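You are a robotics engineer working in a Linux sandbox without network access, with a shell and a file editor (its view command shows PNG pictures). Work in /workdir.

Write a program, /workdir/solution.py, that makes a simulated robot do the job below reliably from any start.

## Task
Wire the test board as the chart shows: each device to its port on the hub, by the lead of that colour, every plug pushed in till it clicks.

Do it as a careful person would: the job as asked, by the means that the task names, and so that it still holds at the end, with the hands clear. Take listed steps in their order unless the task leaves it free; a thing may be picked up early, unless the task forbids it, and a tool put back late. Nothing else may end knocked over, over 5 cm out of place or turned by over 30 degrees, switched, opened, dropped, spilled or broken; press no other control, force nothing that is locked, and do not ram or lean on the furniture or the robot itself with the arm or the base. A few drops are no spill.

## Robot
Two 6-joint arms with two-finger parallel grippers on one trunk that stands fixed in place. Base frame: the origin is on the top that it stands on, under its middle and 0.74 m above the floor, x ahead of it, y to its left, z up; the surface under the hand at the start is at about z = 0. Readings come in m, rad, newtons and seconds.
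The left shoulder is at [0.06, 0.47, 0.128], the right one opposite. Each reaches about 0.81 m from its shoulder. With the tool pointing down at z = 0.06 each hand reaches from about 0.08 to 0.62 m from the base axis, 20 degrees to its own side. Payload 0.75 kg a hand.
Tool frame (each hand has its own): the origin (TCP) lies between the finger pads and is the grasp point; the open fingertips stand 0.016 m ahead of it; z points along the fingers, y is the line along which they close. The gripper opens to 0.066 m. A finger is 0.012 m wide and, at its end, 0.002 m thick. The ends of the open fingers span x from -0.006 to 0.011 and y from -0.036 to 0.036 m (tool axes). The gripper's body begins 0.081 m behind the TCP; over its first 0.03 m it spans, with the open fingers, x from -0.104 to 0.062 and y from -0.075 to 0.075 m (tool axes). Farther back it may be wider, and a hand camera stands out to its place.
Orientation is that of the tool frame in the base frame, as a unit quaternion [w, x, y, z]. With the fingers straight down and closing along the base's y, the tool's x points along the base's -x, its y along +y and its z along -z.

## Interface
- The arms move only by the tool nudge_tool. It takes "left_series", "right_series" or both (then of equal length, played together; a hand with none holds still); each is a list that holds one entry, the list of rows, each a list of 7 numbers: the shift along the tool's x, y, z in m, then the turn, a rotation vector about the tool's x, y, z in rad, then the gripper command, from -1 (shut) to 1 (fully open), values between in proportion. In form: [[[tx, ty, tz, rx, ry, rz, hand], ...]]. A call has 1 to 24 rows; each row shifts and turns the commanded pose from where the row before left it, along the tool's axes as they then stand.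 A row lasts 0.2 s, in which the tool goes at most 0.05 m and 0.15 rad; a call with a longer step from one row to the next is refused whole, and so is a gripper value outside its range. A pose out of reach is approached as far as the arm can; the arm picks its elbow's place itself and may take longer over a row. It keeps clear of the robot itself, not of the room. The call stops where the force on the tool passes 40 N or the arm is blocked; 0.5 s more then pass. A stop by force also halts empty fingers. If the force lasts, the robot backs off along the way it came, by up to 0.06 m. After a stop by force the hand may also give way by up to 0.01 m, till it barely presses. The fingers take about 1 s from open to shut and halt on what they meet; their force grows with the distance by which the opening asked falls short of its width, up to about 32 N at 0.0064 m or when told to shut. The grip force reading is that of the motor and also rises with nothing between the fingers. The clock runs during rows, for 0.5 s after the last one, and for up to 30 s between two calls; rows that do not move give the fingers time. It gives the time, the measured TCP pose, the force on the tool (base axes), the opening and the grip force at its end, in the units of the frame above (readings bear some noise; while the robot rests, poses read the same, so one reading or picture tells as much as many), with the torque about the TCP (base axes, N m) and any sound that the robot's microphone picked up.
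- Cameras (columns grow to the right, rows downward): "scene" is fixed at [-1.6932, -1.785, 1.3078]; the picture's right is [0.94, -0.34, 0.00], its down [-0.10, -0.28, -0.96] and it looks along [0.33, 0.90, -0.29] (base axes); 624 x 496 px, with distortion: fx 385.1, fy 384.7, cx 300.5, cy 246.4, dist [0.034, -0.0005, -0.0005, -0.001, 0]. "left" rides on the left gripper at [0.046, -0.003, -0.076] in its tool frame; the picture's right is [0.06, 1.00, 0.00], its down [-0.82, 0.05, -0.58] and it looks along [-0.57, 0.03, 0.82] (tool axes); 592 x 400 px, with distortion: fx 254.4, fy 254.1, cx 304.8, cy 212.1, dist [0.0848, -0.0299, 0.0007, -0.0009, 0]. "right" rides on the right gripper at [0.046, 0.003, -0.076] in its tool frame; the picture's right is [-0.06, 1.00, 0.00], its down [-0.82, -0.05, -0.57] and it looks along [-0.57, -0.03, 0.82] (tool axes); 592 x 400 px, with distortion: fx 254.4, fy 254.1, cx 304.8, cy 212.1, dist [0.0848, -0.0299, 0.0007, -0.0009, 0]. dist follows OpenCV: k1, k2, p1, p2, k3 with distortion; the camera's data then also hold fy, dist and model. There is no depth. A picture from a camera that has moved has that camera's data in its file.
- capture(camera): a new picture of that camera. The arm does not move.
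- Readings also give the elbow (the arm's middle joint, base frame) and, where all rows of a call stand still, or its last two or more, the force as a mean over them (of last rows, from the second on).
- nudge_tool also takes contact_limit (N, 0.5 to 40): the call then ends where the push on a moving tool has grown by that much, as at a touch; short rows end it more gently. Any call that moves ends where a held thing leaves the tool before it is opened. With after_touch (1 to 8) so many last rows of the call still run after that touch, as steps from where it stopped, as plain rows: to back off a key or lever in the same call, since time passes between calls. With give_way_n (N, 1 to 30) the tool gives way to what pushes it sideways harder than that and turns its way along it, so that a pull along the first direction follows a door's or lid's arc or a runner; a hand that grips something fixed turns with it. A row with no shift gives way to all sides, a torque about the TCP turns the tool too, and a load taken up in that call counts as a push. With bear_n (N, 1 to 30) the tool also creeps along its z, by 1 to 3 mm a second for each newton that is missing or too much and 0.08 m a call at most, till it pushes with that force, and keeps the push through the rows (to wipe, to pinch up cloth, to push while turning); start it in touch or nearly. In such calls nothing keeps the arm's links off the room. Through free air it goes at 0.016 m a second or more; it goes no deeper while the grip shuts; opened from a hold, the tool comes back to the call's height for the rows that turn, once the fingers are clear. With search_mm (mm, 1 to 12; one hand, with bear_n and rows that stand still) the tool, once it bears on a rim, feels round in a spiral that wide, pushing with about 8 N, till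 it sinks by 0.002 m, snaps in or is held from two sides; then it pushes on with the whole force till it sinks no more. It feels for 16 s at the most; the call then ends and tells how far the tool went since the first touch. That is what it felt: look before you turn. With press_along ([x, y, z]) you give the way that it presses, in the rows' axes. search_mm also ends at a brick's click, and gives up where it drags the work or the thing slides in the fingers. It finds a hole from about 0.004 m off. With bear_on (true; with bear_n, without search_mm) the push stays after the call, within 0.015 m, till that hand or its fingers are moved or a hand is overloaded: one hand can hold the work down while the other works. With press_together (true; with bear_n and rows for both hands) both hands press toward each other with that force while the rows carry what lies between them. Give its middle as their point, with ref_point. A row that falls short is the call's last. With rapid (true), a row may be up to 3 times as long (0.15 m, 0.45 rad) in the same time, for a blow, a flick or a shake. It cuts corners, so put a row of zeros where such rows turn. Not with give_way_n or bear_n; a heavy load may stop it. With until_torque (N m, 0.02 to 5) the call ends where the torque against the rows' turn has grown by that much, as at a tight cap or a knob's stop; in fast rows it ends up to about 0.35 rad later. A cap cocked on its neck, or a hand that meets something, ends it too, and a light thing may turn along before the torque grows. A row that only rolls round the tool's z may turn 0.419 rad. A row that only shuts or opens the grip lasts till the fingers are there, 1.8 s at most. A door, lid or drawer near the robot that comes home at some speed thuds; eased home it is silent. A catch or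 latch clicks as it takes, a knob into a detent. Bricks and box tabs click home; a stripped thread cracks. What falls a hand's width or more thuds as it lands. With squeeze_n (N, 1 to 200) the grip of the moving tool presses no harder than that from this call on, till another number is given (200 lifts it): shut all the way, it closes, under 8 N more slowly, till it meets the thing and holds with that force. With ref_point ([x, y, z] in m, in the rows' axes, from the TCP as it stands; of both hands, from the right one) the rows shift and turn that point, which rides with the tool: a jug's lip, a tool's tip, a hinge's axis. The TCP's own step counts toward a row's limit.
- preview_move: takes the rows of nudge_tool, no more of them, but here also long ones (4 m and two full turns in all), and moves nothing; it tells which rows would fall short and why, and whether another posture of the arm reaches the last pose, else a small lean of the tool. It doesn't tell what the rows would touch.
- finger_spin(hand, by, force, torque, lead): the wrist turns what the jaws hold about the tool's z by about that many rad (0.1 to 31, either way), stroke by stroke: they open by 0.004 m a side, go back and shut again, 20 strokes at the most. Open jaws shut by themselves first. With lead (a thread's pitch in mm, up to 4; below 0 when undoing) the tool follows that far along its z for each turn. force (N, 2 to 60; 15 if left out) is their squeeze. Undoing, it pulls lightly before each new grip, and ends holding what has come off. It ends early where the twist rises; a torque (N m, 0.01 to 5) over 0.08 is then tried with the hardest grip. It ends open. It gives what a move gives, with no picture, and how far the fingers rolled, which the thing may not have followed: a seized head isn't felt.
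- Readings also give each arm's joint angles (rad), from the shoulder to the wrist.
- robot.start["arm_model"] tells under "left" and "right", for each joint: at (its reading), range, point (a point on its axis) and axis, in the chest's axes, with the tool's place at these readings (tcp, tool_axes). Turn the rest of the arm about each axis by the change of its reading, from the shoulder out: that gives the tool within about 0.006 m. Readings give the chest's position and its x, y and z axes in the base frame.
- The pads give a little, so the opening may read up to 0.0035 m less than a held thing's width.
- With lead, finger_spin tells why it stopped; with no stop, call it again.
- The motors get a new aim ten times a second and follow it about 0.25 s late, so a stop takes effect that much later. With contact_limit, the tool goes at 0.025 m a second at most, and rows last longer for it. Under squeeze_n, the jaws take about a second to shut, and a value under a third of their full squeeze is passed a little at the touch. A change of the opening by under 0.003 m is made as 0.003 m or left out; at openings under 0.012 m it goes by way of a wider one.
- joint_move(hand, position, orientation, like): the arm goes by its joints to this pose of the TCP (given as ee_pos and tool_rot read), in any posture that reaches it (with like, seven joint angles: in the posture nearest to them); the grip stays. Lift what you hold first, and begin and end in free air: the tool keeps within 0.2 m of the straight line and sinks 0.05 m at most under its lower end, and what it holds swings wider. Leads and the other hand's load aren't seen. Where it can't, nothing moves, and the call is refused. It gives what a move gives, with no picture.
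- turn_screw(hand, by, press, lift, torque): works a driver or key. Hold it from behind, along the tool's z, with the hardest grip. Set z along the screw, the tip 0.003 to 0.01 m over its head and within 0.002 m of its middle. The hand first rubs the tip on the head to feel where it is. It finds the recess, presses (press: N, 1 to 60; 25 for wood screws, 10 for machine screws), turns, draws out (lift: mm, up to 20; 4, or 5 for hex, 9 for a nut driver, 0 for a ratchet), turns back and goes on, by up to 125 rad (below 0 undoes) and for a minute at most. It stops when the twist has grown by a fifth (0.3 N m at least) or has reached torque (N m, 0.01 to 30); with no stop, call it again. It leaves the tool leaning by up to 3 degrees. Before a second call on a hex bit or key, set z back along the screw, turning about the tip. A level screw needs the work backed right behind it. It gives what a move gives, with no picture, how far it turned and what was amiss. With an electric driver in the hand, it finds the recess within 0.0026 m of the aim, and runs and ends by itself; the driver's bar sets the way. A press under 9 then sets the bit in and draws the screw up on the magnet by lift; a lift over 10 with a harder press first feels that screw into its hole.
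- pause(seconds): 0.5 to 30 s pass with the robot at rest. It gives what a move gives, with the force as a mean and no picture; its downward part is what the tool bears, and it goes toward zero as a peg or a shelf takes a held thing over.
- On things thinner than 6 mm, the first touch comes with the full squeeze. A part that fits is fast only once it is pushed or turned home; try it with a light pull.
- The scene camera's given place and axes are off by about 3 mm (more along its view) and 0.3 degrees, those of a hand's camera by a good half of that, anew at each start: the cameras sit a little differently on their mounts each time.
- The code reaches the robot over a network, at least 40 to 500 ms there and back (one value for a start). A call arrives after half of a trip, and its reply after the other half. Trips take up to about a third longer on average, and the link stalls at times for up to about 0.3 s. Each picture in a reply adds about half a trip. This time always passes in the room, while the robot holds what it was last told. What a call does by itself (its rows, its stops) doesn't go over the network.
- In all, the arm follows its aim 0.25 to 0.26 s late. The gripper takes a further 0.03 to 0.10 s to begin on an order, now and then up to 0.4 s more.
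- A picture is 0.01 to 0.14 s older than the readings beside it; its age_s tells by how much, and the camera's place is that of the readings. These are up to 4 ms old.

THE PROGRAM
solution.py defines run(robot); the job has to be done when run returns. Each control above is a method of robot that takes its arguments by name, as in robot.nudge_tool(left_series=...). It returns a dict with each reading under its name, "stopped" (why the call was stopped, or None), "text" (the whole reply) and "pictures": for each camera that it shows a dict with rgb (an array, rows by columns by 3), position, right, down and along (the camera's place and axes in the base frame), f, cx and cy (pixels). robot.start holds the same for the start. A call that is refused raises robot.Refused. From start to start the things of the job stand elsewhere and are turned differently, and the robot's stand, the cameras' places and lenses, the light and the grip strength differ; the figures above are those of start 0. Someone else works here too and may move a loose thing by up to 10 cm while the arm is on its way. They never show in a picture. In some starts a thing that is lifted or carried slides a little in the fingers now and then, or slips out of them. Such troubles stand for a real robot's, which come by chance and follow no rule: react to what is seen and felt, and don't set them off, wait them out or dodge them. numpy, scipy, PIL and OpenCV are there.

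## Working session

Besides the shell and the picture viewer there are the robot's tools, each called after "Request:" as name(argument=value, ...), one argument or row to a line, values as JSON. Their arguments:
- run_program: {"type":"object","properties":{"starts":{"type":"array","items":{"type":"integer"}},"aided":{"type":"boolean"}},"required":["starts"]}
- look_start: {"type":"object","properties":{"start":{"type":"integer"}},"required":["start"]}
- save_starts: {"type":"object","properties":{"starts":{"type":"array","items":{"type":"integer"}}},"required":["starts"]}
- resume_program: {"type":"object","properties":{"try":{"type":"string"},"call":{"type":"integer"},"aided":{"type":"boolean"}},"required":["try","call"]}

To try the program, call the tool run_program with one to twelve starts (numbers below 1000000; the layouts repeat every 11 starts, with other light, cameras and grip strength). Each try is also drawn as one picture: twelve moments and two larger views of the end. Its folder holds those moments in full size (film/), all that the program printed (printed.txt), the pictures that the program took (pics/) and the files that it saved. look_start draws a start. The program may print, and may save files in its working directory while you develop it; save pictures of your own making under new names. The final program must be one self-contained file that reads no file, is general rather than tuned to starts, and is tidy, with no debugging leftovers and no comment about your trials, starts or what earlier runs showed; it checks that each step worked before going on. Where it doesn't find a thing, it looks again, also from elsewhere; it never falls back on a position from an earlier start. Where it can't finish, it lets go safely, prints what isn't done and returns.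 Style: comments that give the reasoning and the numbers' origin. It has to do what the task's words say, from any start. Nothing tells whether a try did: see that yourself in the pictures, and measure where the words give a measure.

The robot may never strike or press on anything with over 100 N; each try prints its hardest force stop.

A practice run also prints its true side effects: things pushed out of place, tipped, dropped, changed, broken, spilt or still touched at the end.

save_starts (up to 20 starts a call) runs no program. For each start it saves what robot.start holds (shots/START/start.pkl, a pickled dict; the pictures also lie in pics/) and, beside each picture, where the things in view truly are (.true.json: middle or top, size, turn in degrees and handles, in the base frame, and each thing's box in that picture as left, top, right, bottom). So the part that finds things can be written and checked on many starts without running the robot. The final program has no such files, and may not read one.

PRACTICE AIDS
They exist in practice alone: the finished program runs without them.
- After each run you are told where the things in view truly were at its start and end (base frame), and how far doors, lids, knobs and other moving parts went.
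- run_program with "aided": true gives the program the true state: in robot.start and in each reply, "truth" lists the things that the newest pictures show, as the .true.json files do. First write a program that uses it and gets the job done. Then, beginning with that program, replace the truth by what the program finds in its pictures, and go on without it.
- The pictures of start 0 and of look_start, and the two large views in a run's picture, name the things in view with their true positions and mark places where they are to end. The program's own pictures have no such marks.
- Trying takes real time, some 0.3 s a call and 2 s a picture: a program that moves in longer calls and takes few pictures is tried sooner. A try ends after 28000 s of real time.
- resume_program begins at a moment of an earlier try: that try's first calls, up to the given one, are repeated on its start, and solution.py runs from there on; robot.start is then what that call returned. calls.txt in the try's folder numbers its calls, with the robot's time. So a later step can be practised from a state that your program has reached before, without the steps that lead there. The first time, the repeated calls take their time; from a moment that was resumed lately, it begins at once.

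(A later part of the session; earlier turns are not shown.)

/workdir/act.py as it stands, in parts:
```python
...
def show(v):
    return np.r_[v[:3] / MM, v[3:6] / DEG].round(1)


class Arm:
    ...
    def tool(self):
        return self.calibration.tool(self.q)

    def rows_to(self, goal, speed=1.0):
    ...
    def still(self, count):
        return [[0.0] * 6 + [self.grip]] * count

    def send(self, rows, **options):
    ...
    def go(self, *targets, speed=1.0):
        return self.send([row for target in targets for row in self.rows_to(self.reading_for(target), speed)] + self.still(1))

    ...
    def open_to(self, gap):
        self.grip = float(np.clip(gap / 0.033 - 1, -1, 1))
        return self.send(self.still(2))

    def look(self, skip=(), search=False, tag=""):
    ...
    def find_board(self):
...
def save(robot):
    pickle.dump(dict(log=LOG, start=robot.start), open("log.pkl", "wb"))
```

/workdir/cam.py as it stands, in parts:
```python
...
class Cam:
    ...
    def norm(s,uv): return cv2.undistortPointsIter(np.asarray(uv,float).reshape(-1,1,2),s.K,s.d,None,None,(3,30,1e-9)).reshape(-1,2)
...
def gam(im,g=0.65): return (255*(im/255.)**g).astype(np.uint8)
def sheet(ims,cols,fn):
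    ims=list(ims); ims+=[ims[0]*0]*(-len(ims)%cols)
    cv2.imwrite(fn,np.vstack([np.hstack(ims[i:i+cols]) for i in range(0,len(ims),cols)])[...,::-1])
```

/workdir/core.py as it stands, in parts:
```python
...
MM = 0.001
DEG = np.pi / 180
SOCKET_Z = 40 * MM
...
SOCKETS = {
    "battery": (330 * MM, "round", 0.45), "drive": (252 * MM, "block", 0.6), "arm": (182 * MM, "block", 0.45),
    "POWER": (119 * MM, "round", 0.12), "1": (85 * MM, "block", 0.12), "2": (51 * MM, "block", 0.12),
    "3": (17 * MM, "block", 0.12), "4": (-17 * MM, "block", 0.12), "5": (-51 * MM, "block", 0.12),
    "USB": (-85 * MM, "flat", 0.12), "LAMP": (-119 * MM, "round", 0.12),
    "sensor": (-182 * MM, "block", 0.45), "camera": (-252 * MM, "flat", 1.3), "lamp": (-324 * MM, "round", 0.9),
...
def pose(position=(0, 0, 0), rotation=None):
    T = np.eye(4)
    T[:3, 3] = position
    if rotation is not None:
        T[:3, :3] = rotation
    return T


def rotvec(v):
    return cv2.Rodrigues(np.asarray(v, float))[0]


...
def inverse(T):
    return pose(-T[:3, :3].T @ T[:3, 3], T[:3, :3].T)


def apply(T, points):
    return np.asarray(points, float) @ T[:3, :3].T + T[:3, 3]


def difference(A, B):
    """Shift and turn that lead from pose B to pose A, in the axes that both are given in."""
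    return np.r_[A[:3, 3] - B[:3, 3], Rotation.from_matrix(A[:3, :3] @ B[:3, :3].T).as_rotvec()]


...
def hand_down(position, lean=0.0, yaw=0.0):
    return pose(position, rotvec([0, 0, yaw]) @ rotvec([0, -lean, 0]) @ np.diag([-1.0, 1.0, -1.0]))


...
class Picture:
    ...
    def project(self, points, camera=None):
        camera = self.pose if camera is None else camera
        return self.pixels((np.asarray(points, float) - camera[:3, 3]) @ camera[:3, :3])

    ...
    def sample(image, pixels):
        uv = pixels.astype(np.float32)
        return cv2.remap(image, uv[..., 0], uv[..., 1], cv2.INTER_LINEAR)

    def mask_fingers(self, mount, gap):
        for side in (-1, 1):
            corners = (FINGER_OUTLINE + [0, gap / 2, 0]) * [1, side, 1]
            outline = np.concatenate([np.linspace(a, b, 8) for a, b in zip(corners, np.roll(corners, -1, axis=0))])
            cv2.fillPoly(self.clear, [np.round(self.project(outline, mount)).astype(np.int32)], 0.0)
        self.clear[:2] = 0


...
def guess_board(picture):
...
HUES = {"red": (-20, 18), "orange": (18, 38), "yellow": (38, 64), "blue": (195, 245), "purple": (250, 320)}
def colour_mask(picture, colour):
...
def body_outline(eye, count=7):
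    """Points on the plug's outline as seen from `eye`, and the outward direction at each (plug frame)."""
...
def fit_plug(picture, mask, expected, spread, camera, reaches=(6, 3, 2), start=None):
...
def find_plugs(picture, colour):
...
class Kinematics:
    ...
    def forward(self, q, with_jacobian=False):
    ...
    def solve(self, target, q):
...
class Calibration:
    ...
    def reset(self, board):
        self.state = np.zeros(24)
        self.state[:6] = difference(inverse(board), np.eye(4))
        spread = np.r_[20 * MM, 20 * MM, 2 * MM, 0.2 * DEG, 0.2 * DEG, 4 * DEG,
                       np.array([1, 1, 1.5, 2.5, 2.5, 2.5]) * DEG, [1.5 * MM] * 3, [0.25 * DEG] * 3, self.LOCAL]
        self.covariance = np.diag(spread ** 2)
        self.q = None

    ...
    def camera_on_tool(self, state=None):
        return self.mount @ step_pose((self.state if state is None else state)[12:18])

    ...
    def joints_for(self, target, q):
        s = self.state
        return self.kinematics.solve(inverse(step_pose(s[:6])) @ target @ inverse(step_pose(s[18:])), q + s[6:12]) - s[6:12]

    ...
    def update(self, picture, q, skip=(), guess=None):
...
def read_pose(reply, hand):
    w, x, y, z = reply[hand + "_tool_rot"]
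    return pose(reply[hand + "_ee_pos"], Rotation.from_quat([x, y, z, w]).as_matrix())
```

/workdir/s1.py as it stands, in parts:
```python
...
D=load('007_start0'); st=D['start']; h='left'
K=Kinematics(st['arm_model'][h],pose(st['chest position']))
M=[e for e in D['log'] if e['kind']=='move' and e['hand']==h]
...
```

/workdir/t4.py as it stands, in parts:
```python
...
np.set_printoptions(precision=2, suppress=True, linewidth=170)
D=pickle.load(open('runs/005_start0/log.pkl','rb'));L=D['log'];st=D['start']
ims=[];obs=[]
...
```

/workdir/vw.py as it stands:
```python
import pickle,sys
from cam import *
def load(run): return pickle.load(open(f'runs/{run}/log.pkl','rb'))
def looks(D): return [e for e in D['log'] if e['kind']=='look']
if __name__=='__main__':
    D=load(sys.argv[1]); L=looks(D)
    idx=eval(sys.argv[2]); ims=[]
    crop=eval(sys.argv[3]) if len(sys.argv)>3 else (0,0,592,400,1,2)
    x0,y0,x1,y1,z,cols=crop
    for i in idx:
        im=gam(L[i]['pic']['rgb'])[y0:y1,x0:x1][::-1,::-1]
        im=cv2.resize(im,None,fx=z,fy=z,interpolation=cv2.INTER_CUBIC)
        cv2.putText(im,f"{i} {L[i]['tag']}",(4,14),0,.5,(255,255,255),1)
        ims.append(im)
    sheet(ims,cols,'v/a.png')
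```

Request:
run_program(
  starts=[0],
)

```text
start 0: the program crashed; ended at 45 s after 39 calls; force stops 0; side effects: none; picture: runs/008_start0/film.png
truly, at the start (base frame, m): red lead middle [0.204, 0.331, 0.003]; red plug middle [0.302, 0.359, 0.007], turned -91.0 degrees; red plug middle [0.3, 0.297, 0.007], turned -91.0 degrees; yellow plug middle [0.194, 0.136, 0.007], turned -77.0 degrees; blue lead middle [0.206, 0.113, 0.003]; blue plug middle [0.299, 0.17, 0.007], turned -97.0 degrees; blue plug middle [0.292, 0.108, 0.007], turned -97.0 degrees; purple lead middle [0.117, -0.026, 0.003]; purple plug middle [0.219, -0.042, 0.007], turned -116.0 degrees; white lead middle [0.205, -0.144, 0.003]; white plug middle [0.284, -0.072, 0.007], turned -77.0 degrees; white plug middle [0.298, -0.132, 0.007], turned -77.0 degrees; orange plug middle [0.262, -0.329, 0.007], turned -111.0 degrees; orange plug middle [0.24, -0.387, 0.007], turned -111.0 degrees; wiring chart middle [0.577, -0.059, 0.133], turned -88.0 degrees
truly, at the end (base frame, m): red lead middle [0.204, 0.331, 0.003]; red plug middle [0.302, 0.359, 0.007], turned -91.0 degrees; red plug middle [0.3, 0.297, 0.007], turned -91.0 degrees; yellow plug middle [0.194, 0.136, 0.007], turned -77.0 degrees; blue lead middle [0.206, 0.113, 0.003]; blue plug middle [0.299, 0.17, 0.007], turned -97.0 degrees; blue plug middle [0.292, 0.108, 0.007], turned -97.0 degrees; purple lead middle [0.117, -0.026, 0.003]; purple plug middle [0.219, -0.042, 0.007], turned -116.0 degrees; white lead middle [0.205, -0.144, 0.003]; white plug middle [0.284, -0.072, 0.007], turned -77.0 degrees; white plug middle [0.298, -0.132, 0.007], turned -77.0 degrees; orange plug middle [0.262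, -0.329, 0.007], turned -111.0 degrees; orange plug middle [0.24, -0.387, 0.007], turned -111.0 degrees; wiring chart middle [0.577, -0.059, 0.133], turned -88.0 degrees
8   3.4   5.2 -11.7  -5.3   8.5] [-1.1  0.1 -4.6]
[-9. -9. -9. -9. -9. -9.] [ -1.   0.   4. -15. -10.  -0.] [ -2.1   0.6   3.1 -15.3 -10.1   0.5] [-0.9  0.3 -4.4]
[-12. -12. -12. -12. -12. -12.] [ -5.  -4.  -1. -15. -10.  -1.] [ -6.   -4.8  -0.3 -15.6 -11.6  -2.3] [-1.4  0.  -3.9]
[-15. -15. -15. -15. -15. -15.] [ -8.  -7.  -5. -17. -10.  -3.] [ -9.   -6.1  -4.6 -17.5 -11.9  -3.1] [-0.6 -0.9 -3.8]
[-12. -12. -12. -12. -12. -12.] [ -8.  -7.  -5. -18. -12.  -3.] [ -8.3  -6.6  -5.4 -19.1 -12.9  -1.7] [-0.9  0.8 -4.2]
[-9. -9. -9. -9. -9. -9.] [ -8.  -7.  -6. -17. -12.  -3.] [ -8.8  -6.7  -5.8 -16.6 -11.8  -1.8] [ 1.6  0.3 -0.3]
[-6. -6. -6. -6. -6. -6.] [ -8.  -7.  -6. -11.  -7.  -3.] [ -9.   -7.1  -5.4 -10.1  -8.3  -4.1] [0.6 0.4 1. ]
[-3. -3. -3. -3. -3. -3.] [ -8.  -7.  -6. -10.  -7.  -3.] [-9.6 -6.6 -6.2 -7.7 -5.7 -6.5] [ 0.9 -1.3  2.1]
[0. 0. 0. 0. 0. 0.] [-5. -7. -5. -4. -3. -0.] [-6.5 -8.  -3.8 -3.2 -6.3 -3.5] [ 1.  -1.4  2.4]
[3. 3. 3. 3. 3. 3.] [-3. -6. -3. -4.  0.  2.] [-4.  -4.3 -3.  -2.6  0.8 -1.9] [ 1.2 -0.8  2.3]
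[6. 6. 6. 6. 6. 6.] [ 4. -4. -1. -3.  4.  6.] [ 2.5 -4.1 -0.8 -2.   4.8  1.9] [ 1.8 -1.1  2.3]
[9. 9. 9. 9. 9. 9.] [ 8.  0.  2.  6.  9. 13.] [ 7.   0.3  2.8  5.3  8.5 13.3] [0.5 0.  1.2]
[12. 12. 12. 12. 12. 12.] [ 8.  1.  4.  6. 11. 13.] [ 5.9  1.   3.2  9.3 11.5  7.7] [ 1.4 -1.   2.5]
pause
[ 8.3  1.1  8.5  4.9  8.7 13.9]
[60. 60. 60. 60. 60. 60.] [51. 52. 43. 53. 68. 53.] [48.5 53.  41.  54.7 68.4 48.6] [ 1.9 -1.   1.8]
Traceback (most recent call last):
  File "solution.py", line 4, in run
    try: main(robot)
         ~~~~^^^^^^^
  File "solution.py", line 21, in main
    for v in (60,0,-60,0): to(s*v/1000,n)
                           ~~^^^^^^^^^^^^
  File "solution.py", line 15, in to
    a.send(rows+a.still(hold))
    ~~~~~~^^^^^^^^^^^^^^^^^^^^
  File "/workdir/act.py", line 51, in send
    self.read(self.robot.nudge_tool(**{self.hand + "_series": [rows[i:i + 24]]}, **options))
              ~~~~~~~~~~~~~~~~~~~~~^^^^^^^^^^^^^^^^^^^^^^^^^^^^^^^^^^^^^^^^^^^^^^^^^^^^^^^^
Refused: row 1 steps farther than a row can; nothing moved
```

```bash
cd /workdir && head -38 runs/008_start0/printed.txt | sed -E 's/^\[ *(-?[0-9]+)\.[^]]*\]/\1/' | cut -c1-140
```

```text
0 [-1. -9. -8. -3.  4. -0.] [-2.4 -9.1 -6.2 -1.5  2.9 -0.5] [ 1.4 -0.8  4. ]
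3 [ 2. -6. -3. -3.  5.  4.] [ 2.1 -5.4 -3.2 -3.3  6.1  3.4] [1.1 0.  2. ]
6 [ 6. -4.  1. -3.  5.  6.] [ 4.3 -3.7 -0.1 -3.   6.3  4.2] [ 2.  -0.7  2.3]
9 [11.  3.  4. -3.  7. 20.] [ 9.4  2.3  3.9 -3.1  6.7 19.1] [ 1.8 -1.9  1.9]
12 [11.  7.  6.  8. 14. 20.] [ 9.7  7.7  4.8  7.2 13.8 17.7] [-0.7  0.5  1.6]
15 [13.  7. 11.  8. 11. 20.] [12.   7.6 10.2  7.6 11.6 18.8] [ 1.2 -0.4  2.3]
18 [18. 10. 11.  8. 18. 23.] [17.4 11.8 10.4  8.6 19.5 21.1] [ 0.7 -0.3  2.9]
21 [22. 12. 16. 10. 21. 25.] [19.8 13.6 14.7 10.6 21.4 25. ] [ 2.3 -0.6  2.6]
24 [23. 14. 22. 11. 21. 28.] [23.  14.6 21.   9.6 21.6 28. ] [ 0.8 -0.4  3.3]
27 [23. 21. 22. 18. 25. 28.] [21.5 21.6 19.7 18.  26.3 28. ] [ 1.6 -0.7  2.3]
30 [30. 22. 23. 18. 26. 34.] [29.9 23.  24.5 15.6 26.4 34.6] [ 1.8 -0.8  2.9]
27 [30. 24. 23. 18. 26. 34.] [28.9 24.6 23.3 17.7 28.  32.3] [-0.5  1.   1.7]
24 [30. 24. 23. 18. 19. 34.] [28.8 22.8 25.2 17.6 17.6 31.9] [ 0.4 -1.3  0.4]
21 [27. 24. 23. 18. 23. 30.] [25.8 23.7 24.  16.  23.  30.9] [-2.   2.5 -2. ]
18 [25. 22. 23. 15. 19. 27.] [24.2 24.5 22.  14.5 20.5 24.3] [-2.3  0.6 -1.4]
15 [18. 22. 20. 13. 14. 21.] [17.4 21.9 19.7 12.9 14.6 20.6] [-2.   1.2 -3.6]
12 [18. 21. 18.  6.  7. 21.] [16.1 20.  18.1  9.3  6.  18. ] [ 0.4 -0.5 -3.4]
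9 [16. 19. 18.  4.  5. 21.] [14.8 20.3 15.7  4.7  7.4 22.9] [ 0.2 -1.5 -4.2]
6 [15. 12. 16. -1. -2. 20.] [13.1 13.  16.9 -0.1 -1.7 18.2] [-1.4 -0.1 -1.5]
3 [11. 12. 15. -3.  4. 18.] [10.7 12.5 14.6 -2.6  3.9 17.9] [-0.8  0.7 -4.3]
0 [ 8.  7. 13. -6. -2. 11.] [ 7.1  6.9 13.2 -5.4 -2.3 11.8] [-2.   0.7 -4.6]
-3 [  6.   3.  11. -10.  -5.   9.] [  4.7   3.7  12.6 -10.3  -5.    9.8] [-0.1 -0.3 -3.8]
-6 [  4.   3.   4. -11.  -5.   9.] [  1.8   3.4   5.2 -11.7  -5.3   8.5] [-1.1  0.1 -4.6]
-9 [ -1.   0.   4. -15. -10.  -0.] [ -2.1   0.6   3.1 -15.3 -10.1   0.5] [-0.9  0.3 -4.4]
-12 [ -5.  -4.  -1. -15. -10.  -1.] [ -6.   -4.8  -0.3 -15.6 -11.6  -2.3] [-1.4  0.  -3.9]
-15 [ -8.  -7.  -5. -17. -10.  -3.] [ -9.   -6.1  -4.6 -17.5 -11.9  -3.1] [-0.6 -0.9 -3.8]
-12 [ -8.  -7.  -5. -18. -12.  -3.] [ -8.3  -6.6  -5.4 -19.1 -12.9  -1.7] [-0.9  0.8 -4.2]
-9 [ -8.  -7.  -6. -17. -12.  -3.] [ -8.8  -6.7  -5.8 -16.6 -11.8  -1.8] [ 1.6  0.3 -0.3]
-6 [ -8.  -7.  -6. -11.  -7.  -3.] [ -9.   -7.1  -5.4 -10.1  -8.3  -4.1] [0.6 0.4 1. ]
-3 [ -8.  -7.  -6. -10.  -7.  -3.] [-9.6 -6.6 -6.2 -7.7 -5.7 -6.5] [ 0.9 -1.3  2.1]
0 [-5. -7. -5. -4. -3. -0.] [-6.5 -8.  -3.8 -3.2 -6.3 -3.5] [ 1.  -1.4  2.4]
3 [-3. -6. -3. -4.  0.  2.] [-4.  -4.3 -3.  -2.6  0.8 -1.9] [ 1.2 -0.8  2.3]
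6 [ 4. -4. -1. -3.  4.  6.] [ 2.5 -4.1 -0.8 -2.   4.8  1.9] [ 1.8 -1.1  2.3]
9 [ 8.  0.  2.  6.  9. 13.] [ 7.   0.3  2.8  5.3  8.5 13.3] [0.5 0.  1.2]
12 [ 8.  1.  4.  6. 11. 13.] [ 5.9  1.   3.2  9.3 11.5  7.7] [ 1.4 -1.   2.5]
pause
8
60 [51. 52. 43. 53. 68. 53.] [48.5 53.  41.  54.7 68.4 48.6] [ 1.9 -1.   1.8]
```

```bash
cd /workdir && cat >> act.py <<'E'


NOSE = {"round": 11 * MM, "flat": 11 * MM, "block": 15 * MM}
LEAN = 20 * DEG
STIFF = np.array([70, 200, 240, 60, 110, 60.0])
PLAY = np.array([4, 7, 7, 2, 1, 3]) * 1e-3


def heading(plug):
    return np.arctan2(plug[1, 0], plug[0, 0])


def grasp_pose(plug, up=0.0):
    x, y = apply(plug, [-3 * MM, 0, 0])[:2]
    return hand_down([x, y, 20.5 * MM + up], LEAN, heading(plug))


def fit_held(arm, picture, colour, held, spread):
    clear, picture.clear = picture.clear, np.ones_like(picture.clear)
    fit, share = fit_plug(picture, colour_mask(picture, colour), held, spread, arm.calibration.camera_on_tool(), reaches=(10, 6, 3, 2))
    picture.clear = clear
    return fit, share


def place(arm, target, load=np.zeros(6), speed=0.3, learn=0.0):
    """Joint-space move with the friction's play added in each joint's direction of travel."""
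    K = arm.kinematics
    goal = arm.calibration.joints_for(target, arm.q)
    _, J = K.forward(goal, True)
    aim = goal + arm.bias + PLAY * np.clip((goal - arm.q) / 0.003, -1, 1) + J.T @ load / STIFF
    arm.send(arm.rows_to(K.forward(aim), speed) + arm.still(1))
    arm.bias = arm.bias + learn * (goal - arm.q)
    e = difference(arm.tool, target)
    print("   place", show(e), ((goal - arm.q) * 1000).round(0), arm.force, arm.reply.get("sound", ""), [k for k in arm.reply if "sound" in k or "hear" in k])
    return e


def home_in(arm, target, tolerance=1.0 * MM, tries=4, axes=[0, 1, 2]):
    for _ in range(tries):
        if np.linalg.norm(place(arm, target, learn=0.5)[axes]) < tolerance:
            break


def pick(arm, colour, plug):
    arm.grip = 30 / 33 - 1
    arm.go(grasp_pose(plug, 0.035))
    picture = arm.look(tag="pre", skip=arm.used)
    plug = min((p[0] for p in find_plugs(picture, colour)), key=lambda p: np.linalg.norm(p[:3, 3] - plug[:3, 3]))
    home_in(arm, grasp_pose(plug, 6 * MM), 1.5 * MM)
    home_in(arm, grasp_pose(plug), 1.5 * MM, 2)
    arm.open_to(0)
    held = inverse(arm.tool) @ pose([*plug[:2, 3], 0.007], rotvec([0, 0, heading(arm.tool @ pose(rotation=np.diag([-1, 1, -1.])))]))
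    held[1, 3] = 0
    print("held", show(difference(held, hand_down([0, 0, 0]))), arm.gap)
    arm.go(pose([0, 0, 0.05]) @ arm.tool, speed=0.5)
    return held


HELD = np.r_[4 * MM, 1 * MM, 3 * MM, 1.5 * DEG, 5 * DEG, 1.5 * DEG]
E
cat > solution.py <<'E'
import sys; sys.path.insert(0,'/workdir')
from act import *
def run(robot):
    try: main(robot)
    finally: save(robot)
def insert(a,colour,name,held,mode,off=(0,0)):
    y,shape,_=SOCKETS[name]; nose=NOSE[shape]
    at=lambda d: pose([-.0175-d,y+off[0],SOCKET_Z+off[1]])
    a.go(at(nose+.02)@inverse(held),speed=.6)
    p=a.look(tag='front',skip=a.used)
    held,sh=fit_held(a,p,colour,held,HELD); print('held',show(difference(held,hand_down([0,0,0]))),sh)
    home_in(a,at(nose+.003)@inverse(held),.8*MM,5,[1,2])
    a.used.append(name)
    a.look(tag='near',skip=a.used)
    if mode=='own':
        for d,f in ((nose-.004,0),(0,0),(0,6),(0,12),(0,18),(0,24),(0,30)):
            place(a,at(d)@inverse(held),load=np.r_[f,0,0,np.cross(a.tool[:3,:3]@held[:3,3],[f,0,0])],speed=.1)
            print(f,show(difference(a.tool@held,at(0))))
            if 'click' in a.reply['text']: print(a.reply['text'][-300:]); break
        p=a.look(tag='pushed',skip=a.used)
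        h2,sh=fit_held(a,p,colour,held,HELD); print('held',show(difference(h2,hand_down([0,0,0]))),sh,show(difference(a.tool@h2,at(0))))
        place(a,at(0)@inverse(h2))
    else:
        a.send(a.still(3),bear_n=25,search_mm=4,press_along=held[:3,0].tolist())
        print(a.reply['text'],show(difference(a.tool@held,at(0))),show(difference(a.command,a.reading)))
        p=a.look(tag='pushed',skip=a.used)
        h2,sh=fit_held(a,p,colour,held,HELD); print('held',show(difference(h2,hand_down([0,0,0]))),sh,show(difference(a.tool@h2,at(0))))
    a.open_to(.024); print('open',show(difference(a.tool@held,at(0))),show(difference(a.command,a.reading)))
    if mode!='own': a.command=a.reading; a.bias*=0
    a.go(pose([-.015,0,.04])@a.tool,speed=.5); p=a.look(tag='away',skip=a.used)
    T,sh=fit_plug(p,colour_mask(p,colour),at(0),HELD,p.pose); print('SEAT',name,show(difference(T,at(0))),sh)
def main(robot):
    a=Arm(robot,'left'); b=Arm(robot,'right'); a.bias=np.zeros(6); a.used=[]
    b.send(b.rows_to(hand_down([.2,-.3,.25])))
    a.find_board()
    for colour,y,names,modes in (('red',.3,('battery','POWER'),('own','own')),('blue',.14,('arm','1'),('own','search'))):
      for name,mode in zip(names,modes):
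        a.grip=1
        a.go(hand_down([-.08,y,.13],5*DEG))
        p=a.look(skip=a.used)
        P=sorted([t for t in find_plugs(p,colour) if t[0][0,3]<-.035],key=lambda t:-t[0][1,3]); print('=====',name,[(show(difference(t[0],np.eye(4))),t[1]) for t in P])
        held=pick(a,colour,P[0][0])
        insert(a,colour,name,held,mode)
E
```

```text
(no output)
```

Request:
run_program(
  starts=[0],
  aided=true,
)

```text
start 0: the program crashed; ended at 113 s after 68 calls; force stops 0; side effects: none; picture: runs/009_start0/film.png
truly, at the start (base frame, m): red lead middle [0.204, 0.331, 0.003]; red plug middle [0.302, 0.359, 0.007], turned -91.0 degrees; red plug middle [0.3, 0.297, 0.007], turned -91.0 degrees; yellow plug middle [0.194, 0.136, 0.007], turned -77.0 degrees; blue lead middle [0.206, 0.113, 0.003]; blue plug middle [0.299, 0.17, 0.007], turned -97.0 degrees; blue plug middle [0.292, 0.108, 0.007], turned -97.0 degrees; purple lead middle [0.117, -0.026, 0.003]; purple plug middle [0.219, -0.042, 0.007], turned -116.0 degrees; white lead middle [0.205, -0.144, 0.003]; white plug middle [0.284, -0.072, 0.007], turned -77.0 degrees; white plug middle [0.298, -0.132, 0.007], turned -77.0 degrees; orange plug middle [0.262, -0.329, 0.007], turned -111.0 degrees; orange plug middle [0.24, -0.387, 0.007], turned -111.0 degrees; wiring chart middle [0.577, -0.059, 0.133], turned -88.0 degrees
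truly, at the end (base frame, m): red lead middle [0.232, 0.241, 0.012]; yellow plug middle [0.179, 0.198, 0.007], turned -73.0 degrees; yellow plug middle [0.194, 0.137, 0.007], turned -76.0 degrees; blue lead middle [0.207, 0.114, 0.003]; blue plug middle [0.299, 0.17, 0.007], turned -97.0 degrees; blue plug middle [0.293, 0.109, 0.007], turned -99.0 degrees; purple lead middle [0.117, -0.026, 0.003]; purple plug middle [0.219, -0.042, 0.007], turned -116.0 degrees; purple plug middle [0.192, -0.098, 0.007], turned -116.0 degrees; white lead middle [0.205, -0.144, 0.003]; white plug middle [0.284, -0.072, 0.007], turned -77.0 degrees; white plug middle [0.298, -0.132, 0.007], turned -77.0 degrees; orange lead middle [0.16, -0.324, 0.003]; orange plug middle [0.262, -0.329, 0.007], turned -111.0 degrees; orange plug middle [0.24, -0.387, 0.007], turned -111.0 degrees; wiring chart middle [0.577, -0.059, 0.133], turned -88.0 degrees
 0.1] [ 0. -2. -0.  2. -5. -1.] [ 3.3 -7.1 -1.7]  []
   place [ 0.3  1.3 -0.6  0.4 -0.   0.1] [ 0. -2. -0.  2. -5. -1.] [ 0.2 -0.6 -3.3]  []
   place [ 0.5 -1.4  0.9 -0.5 -0.  -0.2] [ 1.  2. -0. -0.  8.  1.] [ 2.2 -7.  -2.7]  []
   look near 1 [ 0.1 -0.1 -0.  -0.   0.  -0. ]
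   place [-1.3  0.4  1.5 -0.3  0.   0.1] [-2.  8. -6. -1.  2. -3.] [-4.4  7.   0.7]  []
0 [-8.3  0.4  1.5 -0.3  0.   0.1]
   place [-1.7  1.   1.6 -0.3 -0.1  0.5] [ -3.   8.  -6.   1.  -2. -14.] [-2.9  7.   0.1]  []
0 [-1.6  1.   1.7 -0.3 -0.1  0.5]
   place [-1.5  0.9  1.1 -0.2  0.3  0.2] [-0.  6. -3. -9. -2.  2.] [-11.2   5.9   1.4]  []
6 [-1.5  0.9  1.1 -0.2  0.3  0.2]
   place [-1.4  1.2  1.2 -0.2  0.3  0.2] [ 1.  7. -4. -9. -2.  3.] [-16.5   5.7   2. ]  []
12 [-1.4  1.2  1.2 -0.2  0.3  0.2]
   place [-1.4  1.4  1.3 -0.3  0.3  0.7] [ 0.  7. -3. -9. -5. -5.] [-22.9   5.1   1.2]  []
18 [-1.5  1.5  1.3 -0.3  0.3  0.7]
   place [-1.2  1.9  1.3  0.   0.3  0.4] [ 1.  6. -3. -9. -7.  2.] [-31.    6.9   1.2]  []
24 [-1.3  2.   1.2  0.   0.3  0.4]
stopped stopped in row 5 (left hand): the arm was blocked; the commanded pose is now the measured one
   place [-1.6 -0.1  1.   0.1  0.3  0. ] [-2.  2.  3. -9. -8.  6.] [ 0.9 -4.1 -0.5]  []
30 [-1.6 -0.1  0.9  0.1  0.3  0. ]
   look pushed 3 [ 0.4 -0.1  0.1 -0.  -0.   0. ]
held [-5.1 -0.5 12.  -1.1 46.8 -3.9] 0.5 [-3.5 -1.4  7.4  0.9 20.8  2.9]
   place [-69.8 -26.4  -5.7   0.1   4.1  -6.3] [-166.   12.    0. -115.   -3.   39.] [ 2.4 -2.   2.8]  []
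open [-67.1 -27.5 -12.8  -1.9 -16.5  -9. ] [68.8 27.2  3.   0.1 -3.5  6.2]
   look away 2 [-0.1  0.3 -0.1  0.  -0.   0. ]
SEAT POWER [0. 0. 0. 0. 0. 0.] 0.0
   look  4 [-0.3  0.   0.3 -0.1 -0.  -0. ]
===== arm [(array([-49.8, 169.4,   6.7,   0.3,   0.9,  -1.2]), np.float64(0.68)), (array([-56.9, 109.8,   6.9,  -0.1,   0.1,  -7.7]), np.float64(0.6938775510204082))]
   look pre 0 [ 0.1  0.  -0.1  0.   0.   0. ]
Traceback (most recent call last):
  File "solution.py", line 4, in run
    try: main(robot)
         ~~~~^^^^^^^
  File "solution.py", line 42, in main
    held=pick(a,colour,P[0][0])
  File "/workdir/act.py", line 155, in pick
    plug = min((p[0] for p in find_plugs(picture, colour)), key=lambda p: np.linalg.norm(p[:3, 3] - plug[:3, 3]))
ValueError: min() iterable argument is empty
```

```bash
cd /workdir && sed -n 6,62p runs/009_start0/printed.txt | cut -c1-150; python vw.py 009_start0 "range(5,17)" "(180,40,420,260,1.6,4)"; python - <<'E'
from vw import *
D=load('009_start0')
import re
S=set()
for e in D['log']:
    if e['kind']=='move':
        for l in e['reply']['text'].split('\n'):
            S.add(l.split(':')[0])
print(S)
E
```

```text
===== battery [(array([-46.5, 359.1,   6.8,   0.1,   0.1,  -0.4]), np.float64(0.74)), (array([-48.2, 297.1,   6.9,  -0. ,  -0. ,  -1.9]), np.float64(0
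   look pre 0 [-0.2 -0.  -0.2  0.   0.  -0. ]
   place [-0.5 -0.3 -0.1 -0.3 -0.   0.3] [-1.  2. -2. -1.  3. -7.] [ 1.1 -1.4  3.9]  []
   place [-0.8  0.7 -0.2 -0.1  0.1  0.2] [ 2.  2. -2. -6. -1.  2.] [1.  0.  3.3]  []
held [ 1.6  0.  13.  -0.  20.3 -0. ] 0.0137
   look front 1 [-0.  -0.3 -0.2 -0.  -0.   0. ]
held [-3.6  0.5 17.3 -0.5 27.  -1.4] 0.7142857142857143
   place [ 0.8 -1.8 -0.5  0.3 -0.3 -0.1] [ -9.  -9.   4.  17.  -2. -21.] [ 5.9 -3.9 -1. ]  []
   place [ 0.2 -1.4  0.3 -0.5 -0.2 -0. ] [-1.  1. -1.  3.  8. -7.] [ 3.6 -5.5 -1.5]  []
   place [ 0.  -0.3 -0.1 -0.1 -0.1  0.1] [-1. -0. -1.  4.  3. -7.] [-3.7  1.8 -0.3]  []
   look near 0 [-0.1  0.1  0.   0.   0.  -0. ]
   place [-0.9  0.6 -1.5  0.1  0.3 -0. ] [ 2. -2. -2. -6.  1.  6.] [-3.6  1.2 -2.9]  []
0 [-8.   0.6 -1.6  0.1  0.3 -0. ]
   place [-1.7  1.3 -2.3  0.1  0.4 -0. ] [ 2. -1. -7. -5.  4.  5.] [-5.6  2.5 -0.4]  []
0 [-1.8  1.3 -2.4  0.1  0.4 -0. ]
   place [-2.2  1.9 -1.9  0.3  0.6 -0.2] [  4.   0.  -5. -15.  -2.  21.] [-4.8  0.1 -8.1]  []
6 [-2.3  2.  -2.1  0.3  0.6 -0.2]
   place [-2.1  2.  -1.8  0.2  0.5  0.5] [ 1. -0. -4. -7. -5. -1.] [-17.2   2.8  -2. ]  []
12 [-2.2  2.1 -1.9  0.2  0.5  0.5]
   place [-1.8  2.2 -2.   0.   0.5  0.6] [ 3. -0. -5. -8. -2. -0.] [-18.5   0.3  -5. ]  []
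18 [-1.9  2.3 -2.1  0.   0.5  0.6]
   place [-1.5  2.5 -1.9  0.4  0.5  0. ] [ 5. -1. -4. -8. -3. 12.] [-23.7   0.8  -8.7]  []
24 [-1.7  2.6 -2.   0.4  0.5  0. ]
   place [-1.3  2.9 -1.6  0.6  0.6 -0.4] [  8.   0.  -3. -16.  -4.  31.] [-26.2  -1.6  -9.4]  []
30 [-1.5  3.  -1.8  0.6  0.6 -0.4]
   look pushed 0 [-0.3 -0.  -0.1 -0.   0.   0. ]
held [ 0.9 -0.2  9.2 -0.3 32.6 -1.2] 0.4897959183673469 [-9.1  2.1  3.1  0.6  6.3 -0.5]
   place [-0.9 -0.4  2.7 -0.1 -0.2  0. ] [ -5.  11.   0. -11.  -9.   9.] [-8.   3.2 13.3]  ['heard']
open [ 7.2 -1.1 -4.6  0.1 -5.6 -0.4] [-1.1  4.5 -3.2  0.9  0.6  0.2]
   look away 2 [ 0.4  0.2  0.2 -0.   0.   0. ]
SEAT battery [ 4.   0.1 -0.8 -0.2  7.5 -0.7] 0.9795918367346939
   look  1 [-0.  -0.1  0.1 -0.  -0.  -0.1]
===== POWER [(array([-48.2, 295.6,   7. ,  -0.1,  -0.1,   5.6]), np.float64(0.74))]
   look pre 0 [ 0.1  0.   0.1 -0.  -0.   0. ]
   place [-0.4  0.5 -0.3 -0.3  0.2 -0.3] [  6.   3.  -4. -10.   7.  17.] [ 0.3 -0.3  2.9]  []
   place [-1.1  0.5 -0.9  0.2  0.3 -0.1] [-1. -2. -1. -4. -2.  5.] [1.9 1.4 2.3]  []
   place [-0.1  0.5 -0.5  0.4 -0.1 -0.2] [-3. -2. -1.  9. -2. -5.] [-1.   0.6 -2.5]  []
held [ 2.3  0.  13.4  0.  20.2  0. ] 0.0137
   look front 1 [-0.2  0.1 -0.3  0.   0.   0. ]
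held [-4.1  0.4 18.7  0.2 26.3 -1.4] 0.6530612244897959
   place [ 2.5  0.9  1.   0.5 -0.   0.2] [  5.  -3.   9.  -2. -11.   9.] [ 0.8 -0.5  2.8]  []
   place [ 1.   1.4 -0.9  0.5  0.1 -0.1] [ 3. -3.  2. -1. -6.  8.] [ 3.6 -5.6 -1. ]  []
   place [ 0.2  1.3 -0.7  0.4 -0.   0.1] [ 0. -2. -0.  2. -5. -1.] [ 3.3 -7.1 -1.7]  []
   place [ 0.3  1.3 -0.6  0.4 -0.   0.1] [ 0. -2. -0.  2. -5. -1.] [ 0.2 -0.6 -3.3]  []
   place [ 0.5 -1.4  0.9 -0.5 -0.  -0.2] [ 1.  2. -0. -0.  8.  1.] [ 2.2 -7.  -2.7]  []
   look near 1 [ 0.1 -0.1 -0.  -0.   0.  -0. ]
   place [-1.3  0.4  1.5 -0.3  0.   0.1] [-2.  8. -6. -1.  2. -3.] [-4.4  7.   0.7]  []
0 [-8.3  0.4  1.5 -0.3  0.   0.1]
   place [-1.7  1.   1.6 -0.3 -0.1  0.5] [ -3.   8.  -6.   1.  -2. -14.] [-2.9  7.   0.1]  []
0 [-1.6  1.   1.7 -0.3 -0.1  0.5]
   place [-1.5  0.9  1.1 -0.2  0.3  0.2] [-0.  6. -3. -9. -2.  2.] [-11.2   5.9   1.4]  []
6 [-1.5  0.9  1.1 -0.2  0.3  0.2]
   place [-1.4  1.2  1.2 -0.2  0.3  0.2] [ 1.  7. -4. -9. -2.  3.] [-16.5   5.7   2. ]  []
12 [-1.4  1.2  1.2 -0.2  0.3  0.2]
   place [-1.4  1.4  1.3 -0.3  0.3  0.7] [ 0.  7. -3. -9. -5. -5.] [-22.9   5.1   1.2]  []
18 [-1.5  1.5  1.3 -0.3  0.3  0.7]
   place [-1.2  1.9  1.3  0.   0.3  0.4] [ 1.  6. -3. -9. -7.  2.] [-31.    6.9   1.2]  []
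{'chest axes', 'stopped in row 5 (left hand)', 'left_mean force', 'left_finger_gap', 'right_grasp_force', 'right_mean force', 'left_tool_rot', 'right_tool_rot', 'right_joint angles', 'right_ft_force', 'right_ft_torque', 'right_ee_pos', 'stops so far', 'time', "left joints allow a turn about the tool's z of", 'left_grasp_force', 'left_ft_torque', "right joints allow a turn about the tool's z of", 'left_ft_force', 'right_finger_gap', 'right_elbow', 'left_elbow', 'left_ee_pos', 'heard', 'chest position', 'left_joint angles'}
```

View /workdir/v/a.png

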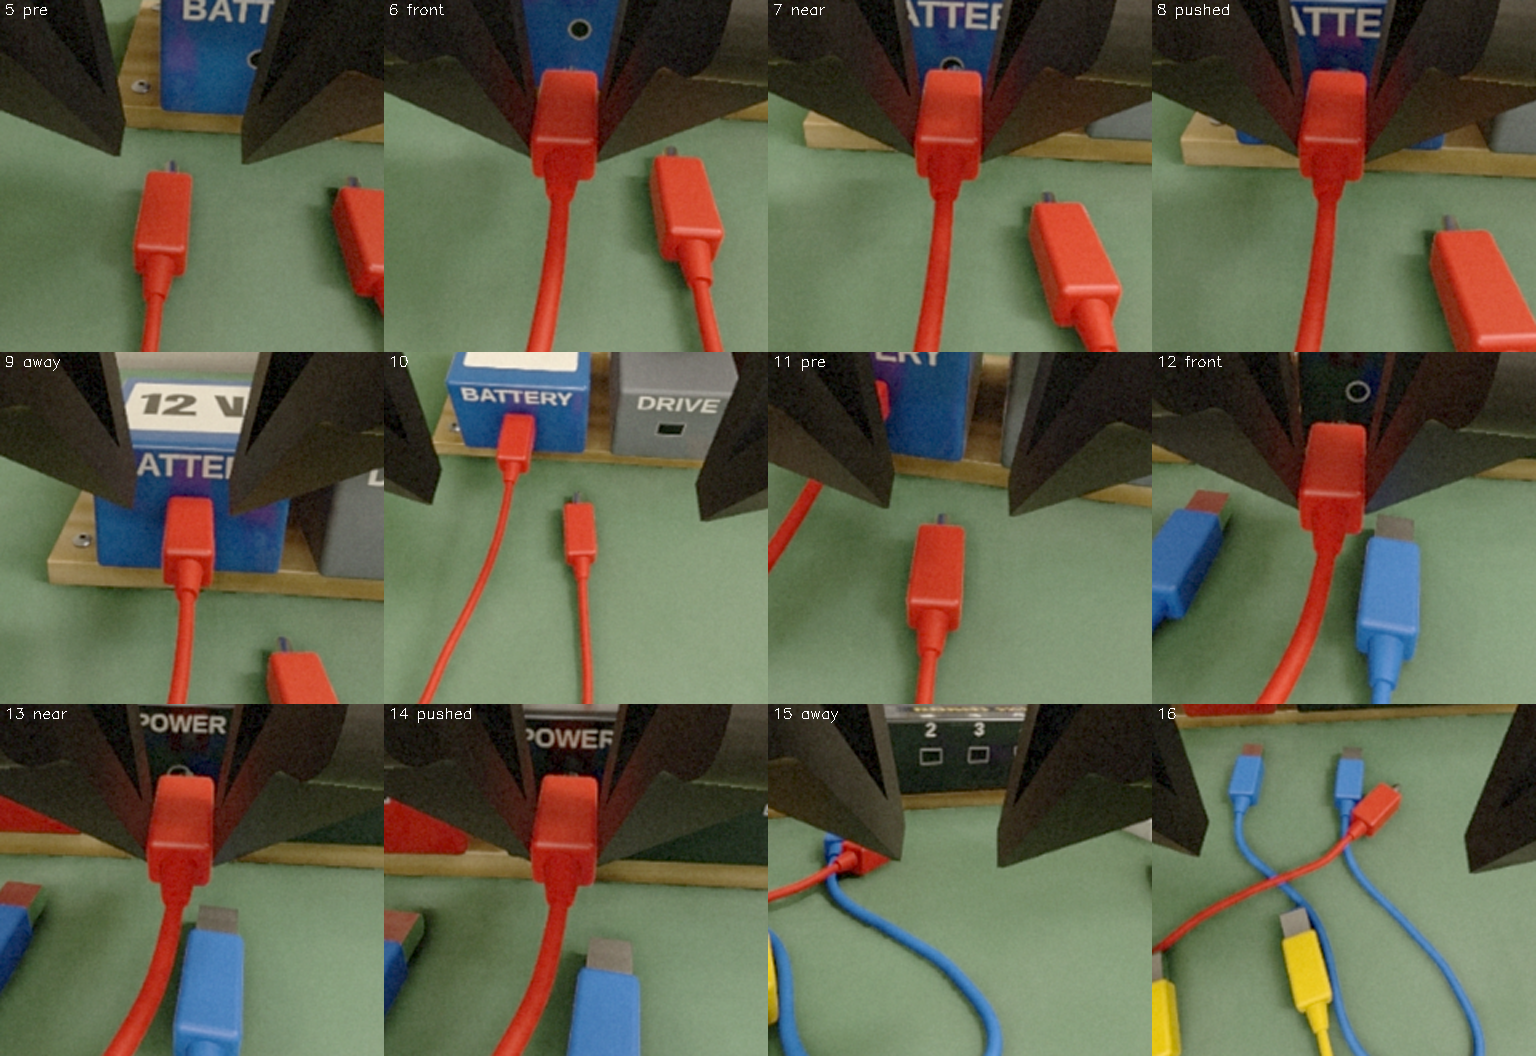

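```bash
cd /workdir && cat > s2.py <<'E'
from vw import *
from act import *
D=load('009_start0'); L=looks(D); st=D['start']
for e in D['log']:
    if e['kind']=='move' and 'heard' in e['reply']: print(e['reply']['heard'],e['reply']['time'])
print(L[6]['truth'][1])
for i,hg,hf in ((6,(1.6,13,20.3),(-3.6,17.3,27)),(7,(1.6,13,20.3),(-3.6,17.3,27)),(8,(1.6,13,20.3),(-3.6,17.3,27)),(9,None,None),(12,(2.3,13.4,20.2),(-4.1,18.7,26.3)),(13,(2.3,13.4,20.2),(-4.1,18.7,26.3)),(14,(2.3,13.4,20.2),(-4.1,18.7,26.3))):
    e=L[i]; t=[x for x in e['truth'] if 'red plug' in str(x)]
    print(i,[(x.get('middle') or x) for x in t])
    for h in (hg,hf):
        if h: 
            H=pose([h[0]*MM,0,h[1]*MM],rotvec([0,h[2]*DEG,0])@np.diag([-1,1,-1.])); P=e['tool']@H
            print('    ',(apply(P,[.0055,0,0])*1000+[341,0,0]),show(difference(P,np.eye(4)))[3:])
E
python s2.py
```

```text
snap 57.8
{'name': 'red plug', 'centre': [0.298, 0.332, 0.038], 'size': [0.015, 0.014, 0.046], 'yaw': -90.0, 'tilt': 90, 'foot_top_z': [0.031, 0.046]}
6 [{'name': 'red plug', 'centre': [0.298, 0.332, 0.038], 'size': [0.015, 0.014, 0.046], 'yaw': -90.0, 'tilt': 90, 'foot_top_z': [0.031, 0.046]}, {'name': 'red plug', 'centre': [0.3, 0.297, 0.007], 'size': [0.015, 0.014, 0.046], 'yaw': -89.0, 'tilt': 90, 'foot_top_z': [0.0, 0.014]}]
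     [296.17 331.52  38.12] [-0.1  0.   0.2]
     [302.5  331.53  35.25] [-0.1  6.7  0.2]
7 [{'name': 'red plug', 'centre': [0.31, 0.33, 0.042], 'size': [0.015, 0.014, 0.046], 'yaw': -91.0, 'tilt': 97, 'foot_top_z': [0.032, 0.052]}, {'name': 'red plug', 'centre': [0.3, 0.296, 0.007], 'size': [0.015, 0.014, 0.046], 'yaw': -85.0, 'tilt': 90, 'foot_top_z': [0.0, 0.014]}]
     [308.28 329.02  42.19] [-0.4 -6.7 -1.4]
     [314.9  328.84  40.07] [-0.3 -0.  -1.5]
8 [{'name': 'red plug', 'centre': [0.323, 0.332, 0.04], 'size': [0.015, 0.014, 0.046], 'yaw': -92.0, 'tilt': 95, 'foot_top_z': [0.031, 0.049]}, {'name': 'red plug', 'centre': [0.3, 0.296, 0.007], 'size': [0.015, 0.014, 0.046], 'yaw': -84.0, 'tilt': 90, 'foot_top_z': [0.0, 0.014]}]
     [320.98 332.12  40.  ] [ 0.3 -6.  -1.8]
     [327.58 331.93  37.8 ] [ 0.4  0.7 -1.8]
9 [{'name': 'red plug', 'centre': [0.331, 0.33, 0.039], 'size': [0.015, 0.014, 0.046], 'yaw': -90.0, 'tilt': 92, 'foot_top_z': [0.032, 0.047]}, {'name': 'red plug', 'centre': [0.3, 0.296, 0.007], 'size': [0.015, 0.014, 0.046], 'yaw': -84.0, 'tilt': 90, 'foot_top_z': [0.0, 0.014]}]
12 [{'name': 'red plug', 'centre': [0.301, 0.124, 0.04], 'size': [0.015, 0.014, 0.046], 'yaw': -90.0, 'tilt': 90, 'foot_top_z': [0.033, 0.047]}]
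     [298.51 124.39  39.48] [ 0.5 -0.3  0.2]
     [306.33 124.44  36.17] [0.5 5.8 0.2]
13 [{'name': 'red plug', 'centre': [0.31, 0.117, 0.044], 'size': [0.015, 0.014, 0.046], 'yaw': -92.0, 'tilt': 96, 'foot_top_z': [0.034, 0.053]}]
     [307.75 116.8   43.32] [ 0.  -6.2 -1.5]
     [315.87 116.6   40.83] [ 0.1 -0.1 -1.5]
14 [{'name': 'red plug', 'centre': [0.322, 0.118, 0.044], 'size': [0.015, 0.014, 0.046], 'yaw': -91.0, 'tilt': 96, 'foot_top_z': [0.034, 0.053]}]
     [319.43 118.18  43.46] [ 0.5 -5.7 -1.2]
     [327.53 118.03  40.91] [ 0.6  0.4 -1.2]
```

```bash
cd /workdir && cat > s3.py <<'E'
from vw import *
from act import *
D=load('009_start0'); L=looks(D); st=D['start']; h='left'
mount=inverse(read_pose(st,h))@Picture(st['pictures'][h]).reading
ims=[]
def draw(e,T,cam,box,z=7):
    p=Picture(e['pic']); x0,y0,x1,y1=box
    im=cv2.resize(gam(e['pic']['rgb'])[y0:y1,x0:x1],None,fx=z,fy=z,interpolation=cv2.INTER_CUBIC)
    pts,_=body_outline(apply(inverse(T),cam[:3,3]))
    for u in p.project(apply(T,pts),cam): cv2.circle(im,tuple(np.int32((u-[x0,y0]+.5)*z)),2,(0,255,255),-1)
    ims.append(im[::-1,::-1])
for i,hg in ((6,(1.6,13,20.3)),(12,(2.3,13.4,20.2))):
    e=L[i]; H=pose([hg[0]*MM,0,hg[1]*MM],rotvec([0,hg[2]*DEG,0])@np.diag([-1,1,-1.]))
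    draw(e,H,inverse(e['tool'])@e['pose'],(275,130,340,230))
draw(L[9],pose([-.0175,.33,.04]),L[9]['pose'],(270,90,335,190))
draw(L[11],pose([-.0482,.2956,.007],rotvec([0,0,5.6*DEG])),L[11]['pose'],(280,65,345,165))
sheet(ims,4,'v/a.png')
E
python s3.py
```

```text
(no output)
```

View /workdir/v/a.png

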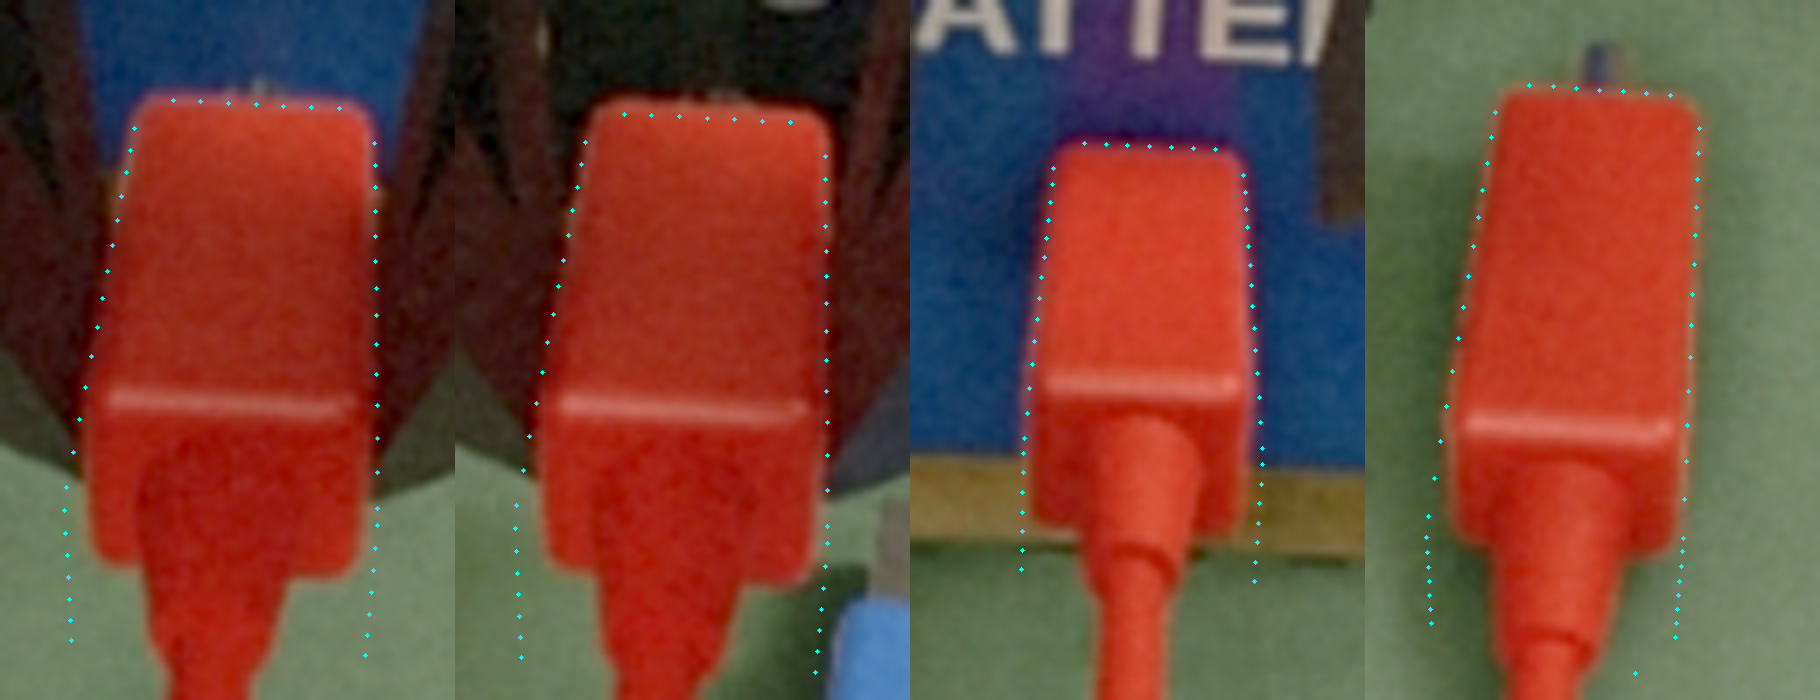

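```bash
cd /workdir && cat > s4.py <<'E'
import pickle,warnings,time; warnings.simplefilter('ignore')
import core
from core import *
from cam import sheet,gam
np.set_printoptions(precision=2, suppress=True, linewidth=170)
D=pickle.load(open('runs/005_start0/log.pkl','rb'));L=D['log'];st=D['start']
obs=[]
for h in ('left','right'):
    K=Kinematics(st['arm_model'][h],pose(st['chest position']))
    mount=inverse(read_pose(st,h))@Picture(st['pictures'][h]).reading
    cal=Calibration(K,mount); first=True
    I=[i for i,e in enumerate(L) if e['hand']==h]
    for i in [I[19]]+I:
        e=L[i];p=Picture(e['pic']); p.mask_fingers(mount,e['last'][h+'_finger_gap'])
        q=K.solve(p.reading@inverse(mount),np.array(e['last'][h+'_joint angles'])[K.JOINTS]);G=None
        if first: s,B,G=guess_board(p); cal.reset(B); first=False
        u=cal.update(p,q,guess=G)
        for c in list(HUES)+['white']:
            for T,sh,ov in find_plugs(p,c):
                if T[0,3]<-.02 and sh>.6 and T[0,0]>0: obs.append((c,i,T,p))
pickle.dump(obs,open('plugobs.pkl','wb'))
best={}
for c,i,T,p in obs:
    d=np.linalg.norm(p.pose[:3,3]-T[:3,3])
    if c not in best or d<best[c][0]: best[c]=(d,T,p)
ims=[]
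for c,(d,T,p) in best.items():
    row=[]
    for z in (6.5,-6.5):
        x=np.arange(40,-45,-.125); y=np.arange(14,-14,-.125)
        P=np.stack(np.broadcast_arrays(x[:,None],y[None],z),-1)*MM
        im=gam(p.sample(p.rgb,p.project(apply(T,P))).clip(0,255))
        for v in range(-40,41,5): cv2.line(im,(0,int((40-v)*8)),(20 if v%10 else 40,int((40-v)*8)),(255,255,255)); 
        for v in range(-40,41,10): cv2.putText(im,str(v),(2,int((40-v)*8)-2),0,.4,(255,255,255))
        row.append(im)
    ims.append(np.vstack(row)); print(c,d,apply(inverse(T),p.pose[:3,3])*1000)
sheet(ims,6,'v/a.png')
E
python s4.py
```

```text
red 0.14336649525743903 [-29.71 -64.16 124.72]
blue 0.16671368334822537 [-73.46  16.46 148.75]
yellow 0.2371330482143377 [  3.79  84.23 221.64]
purple 0.2241767437489859 [-49.34  -5.5  218.61]
white 0.1652044194196486 [-54.54  67.   140.81]
orange 0.24259061199018775 [-96.19  -7.36 222.58]
```

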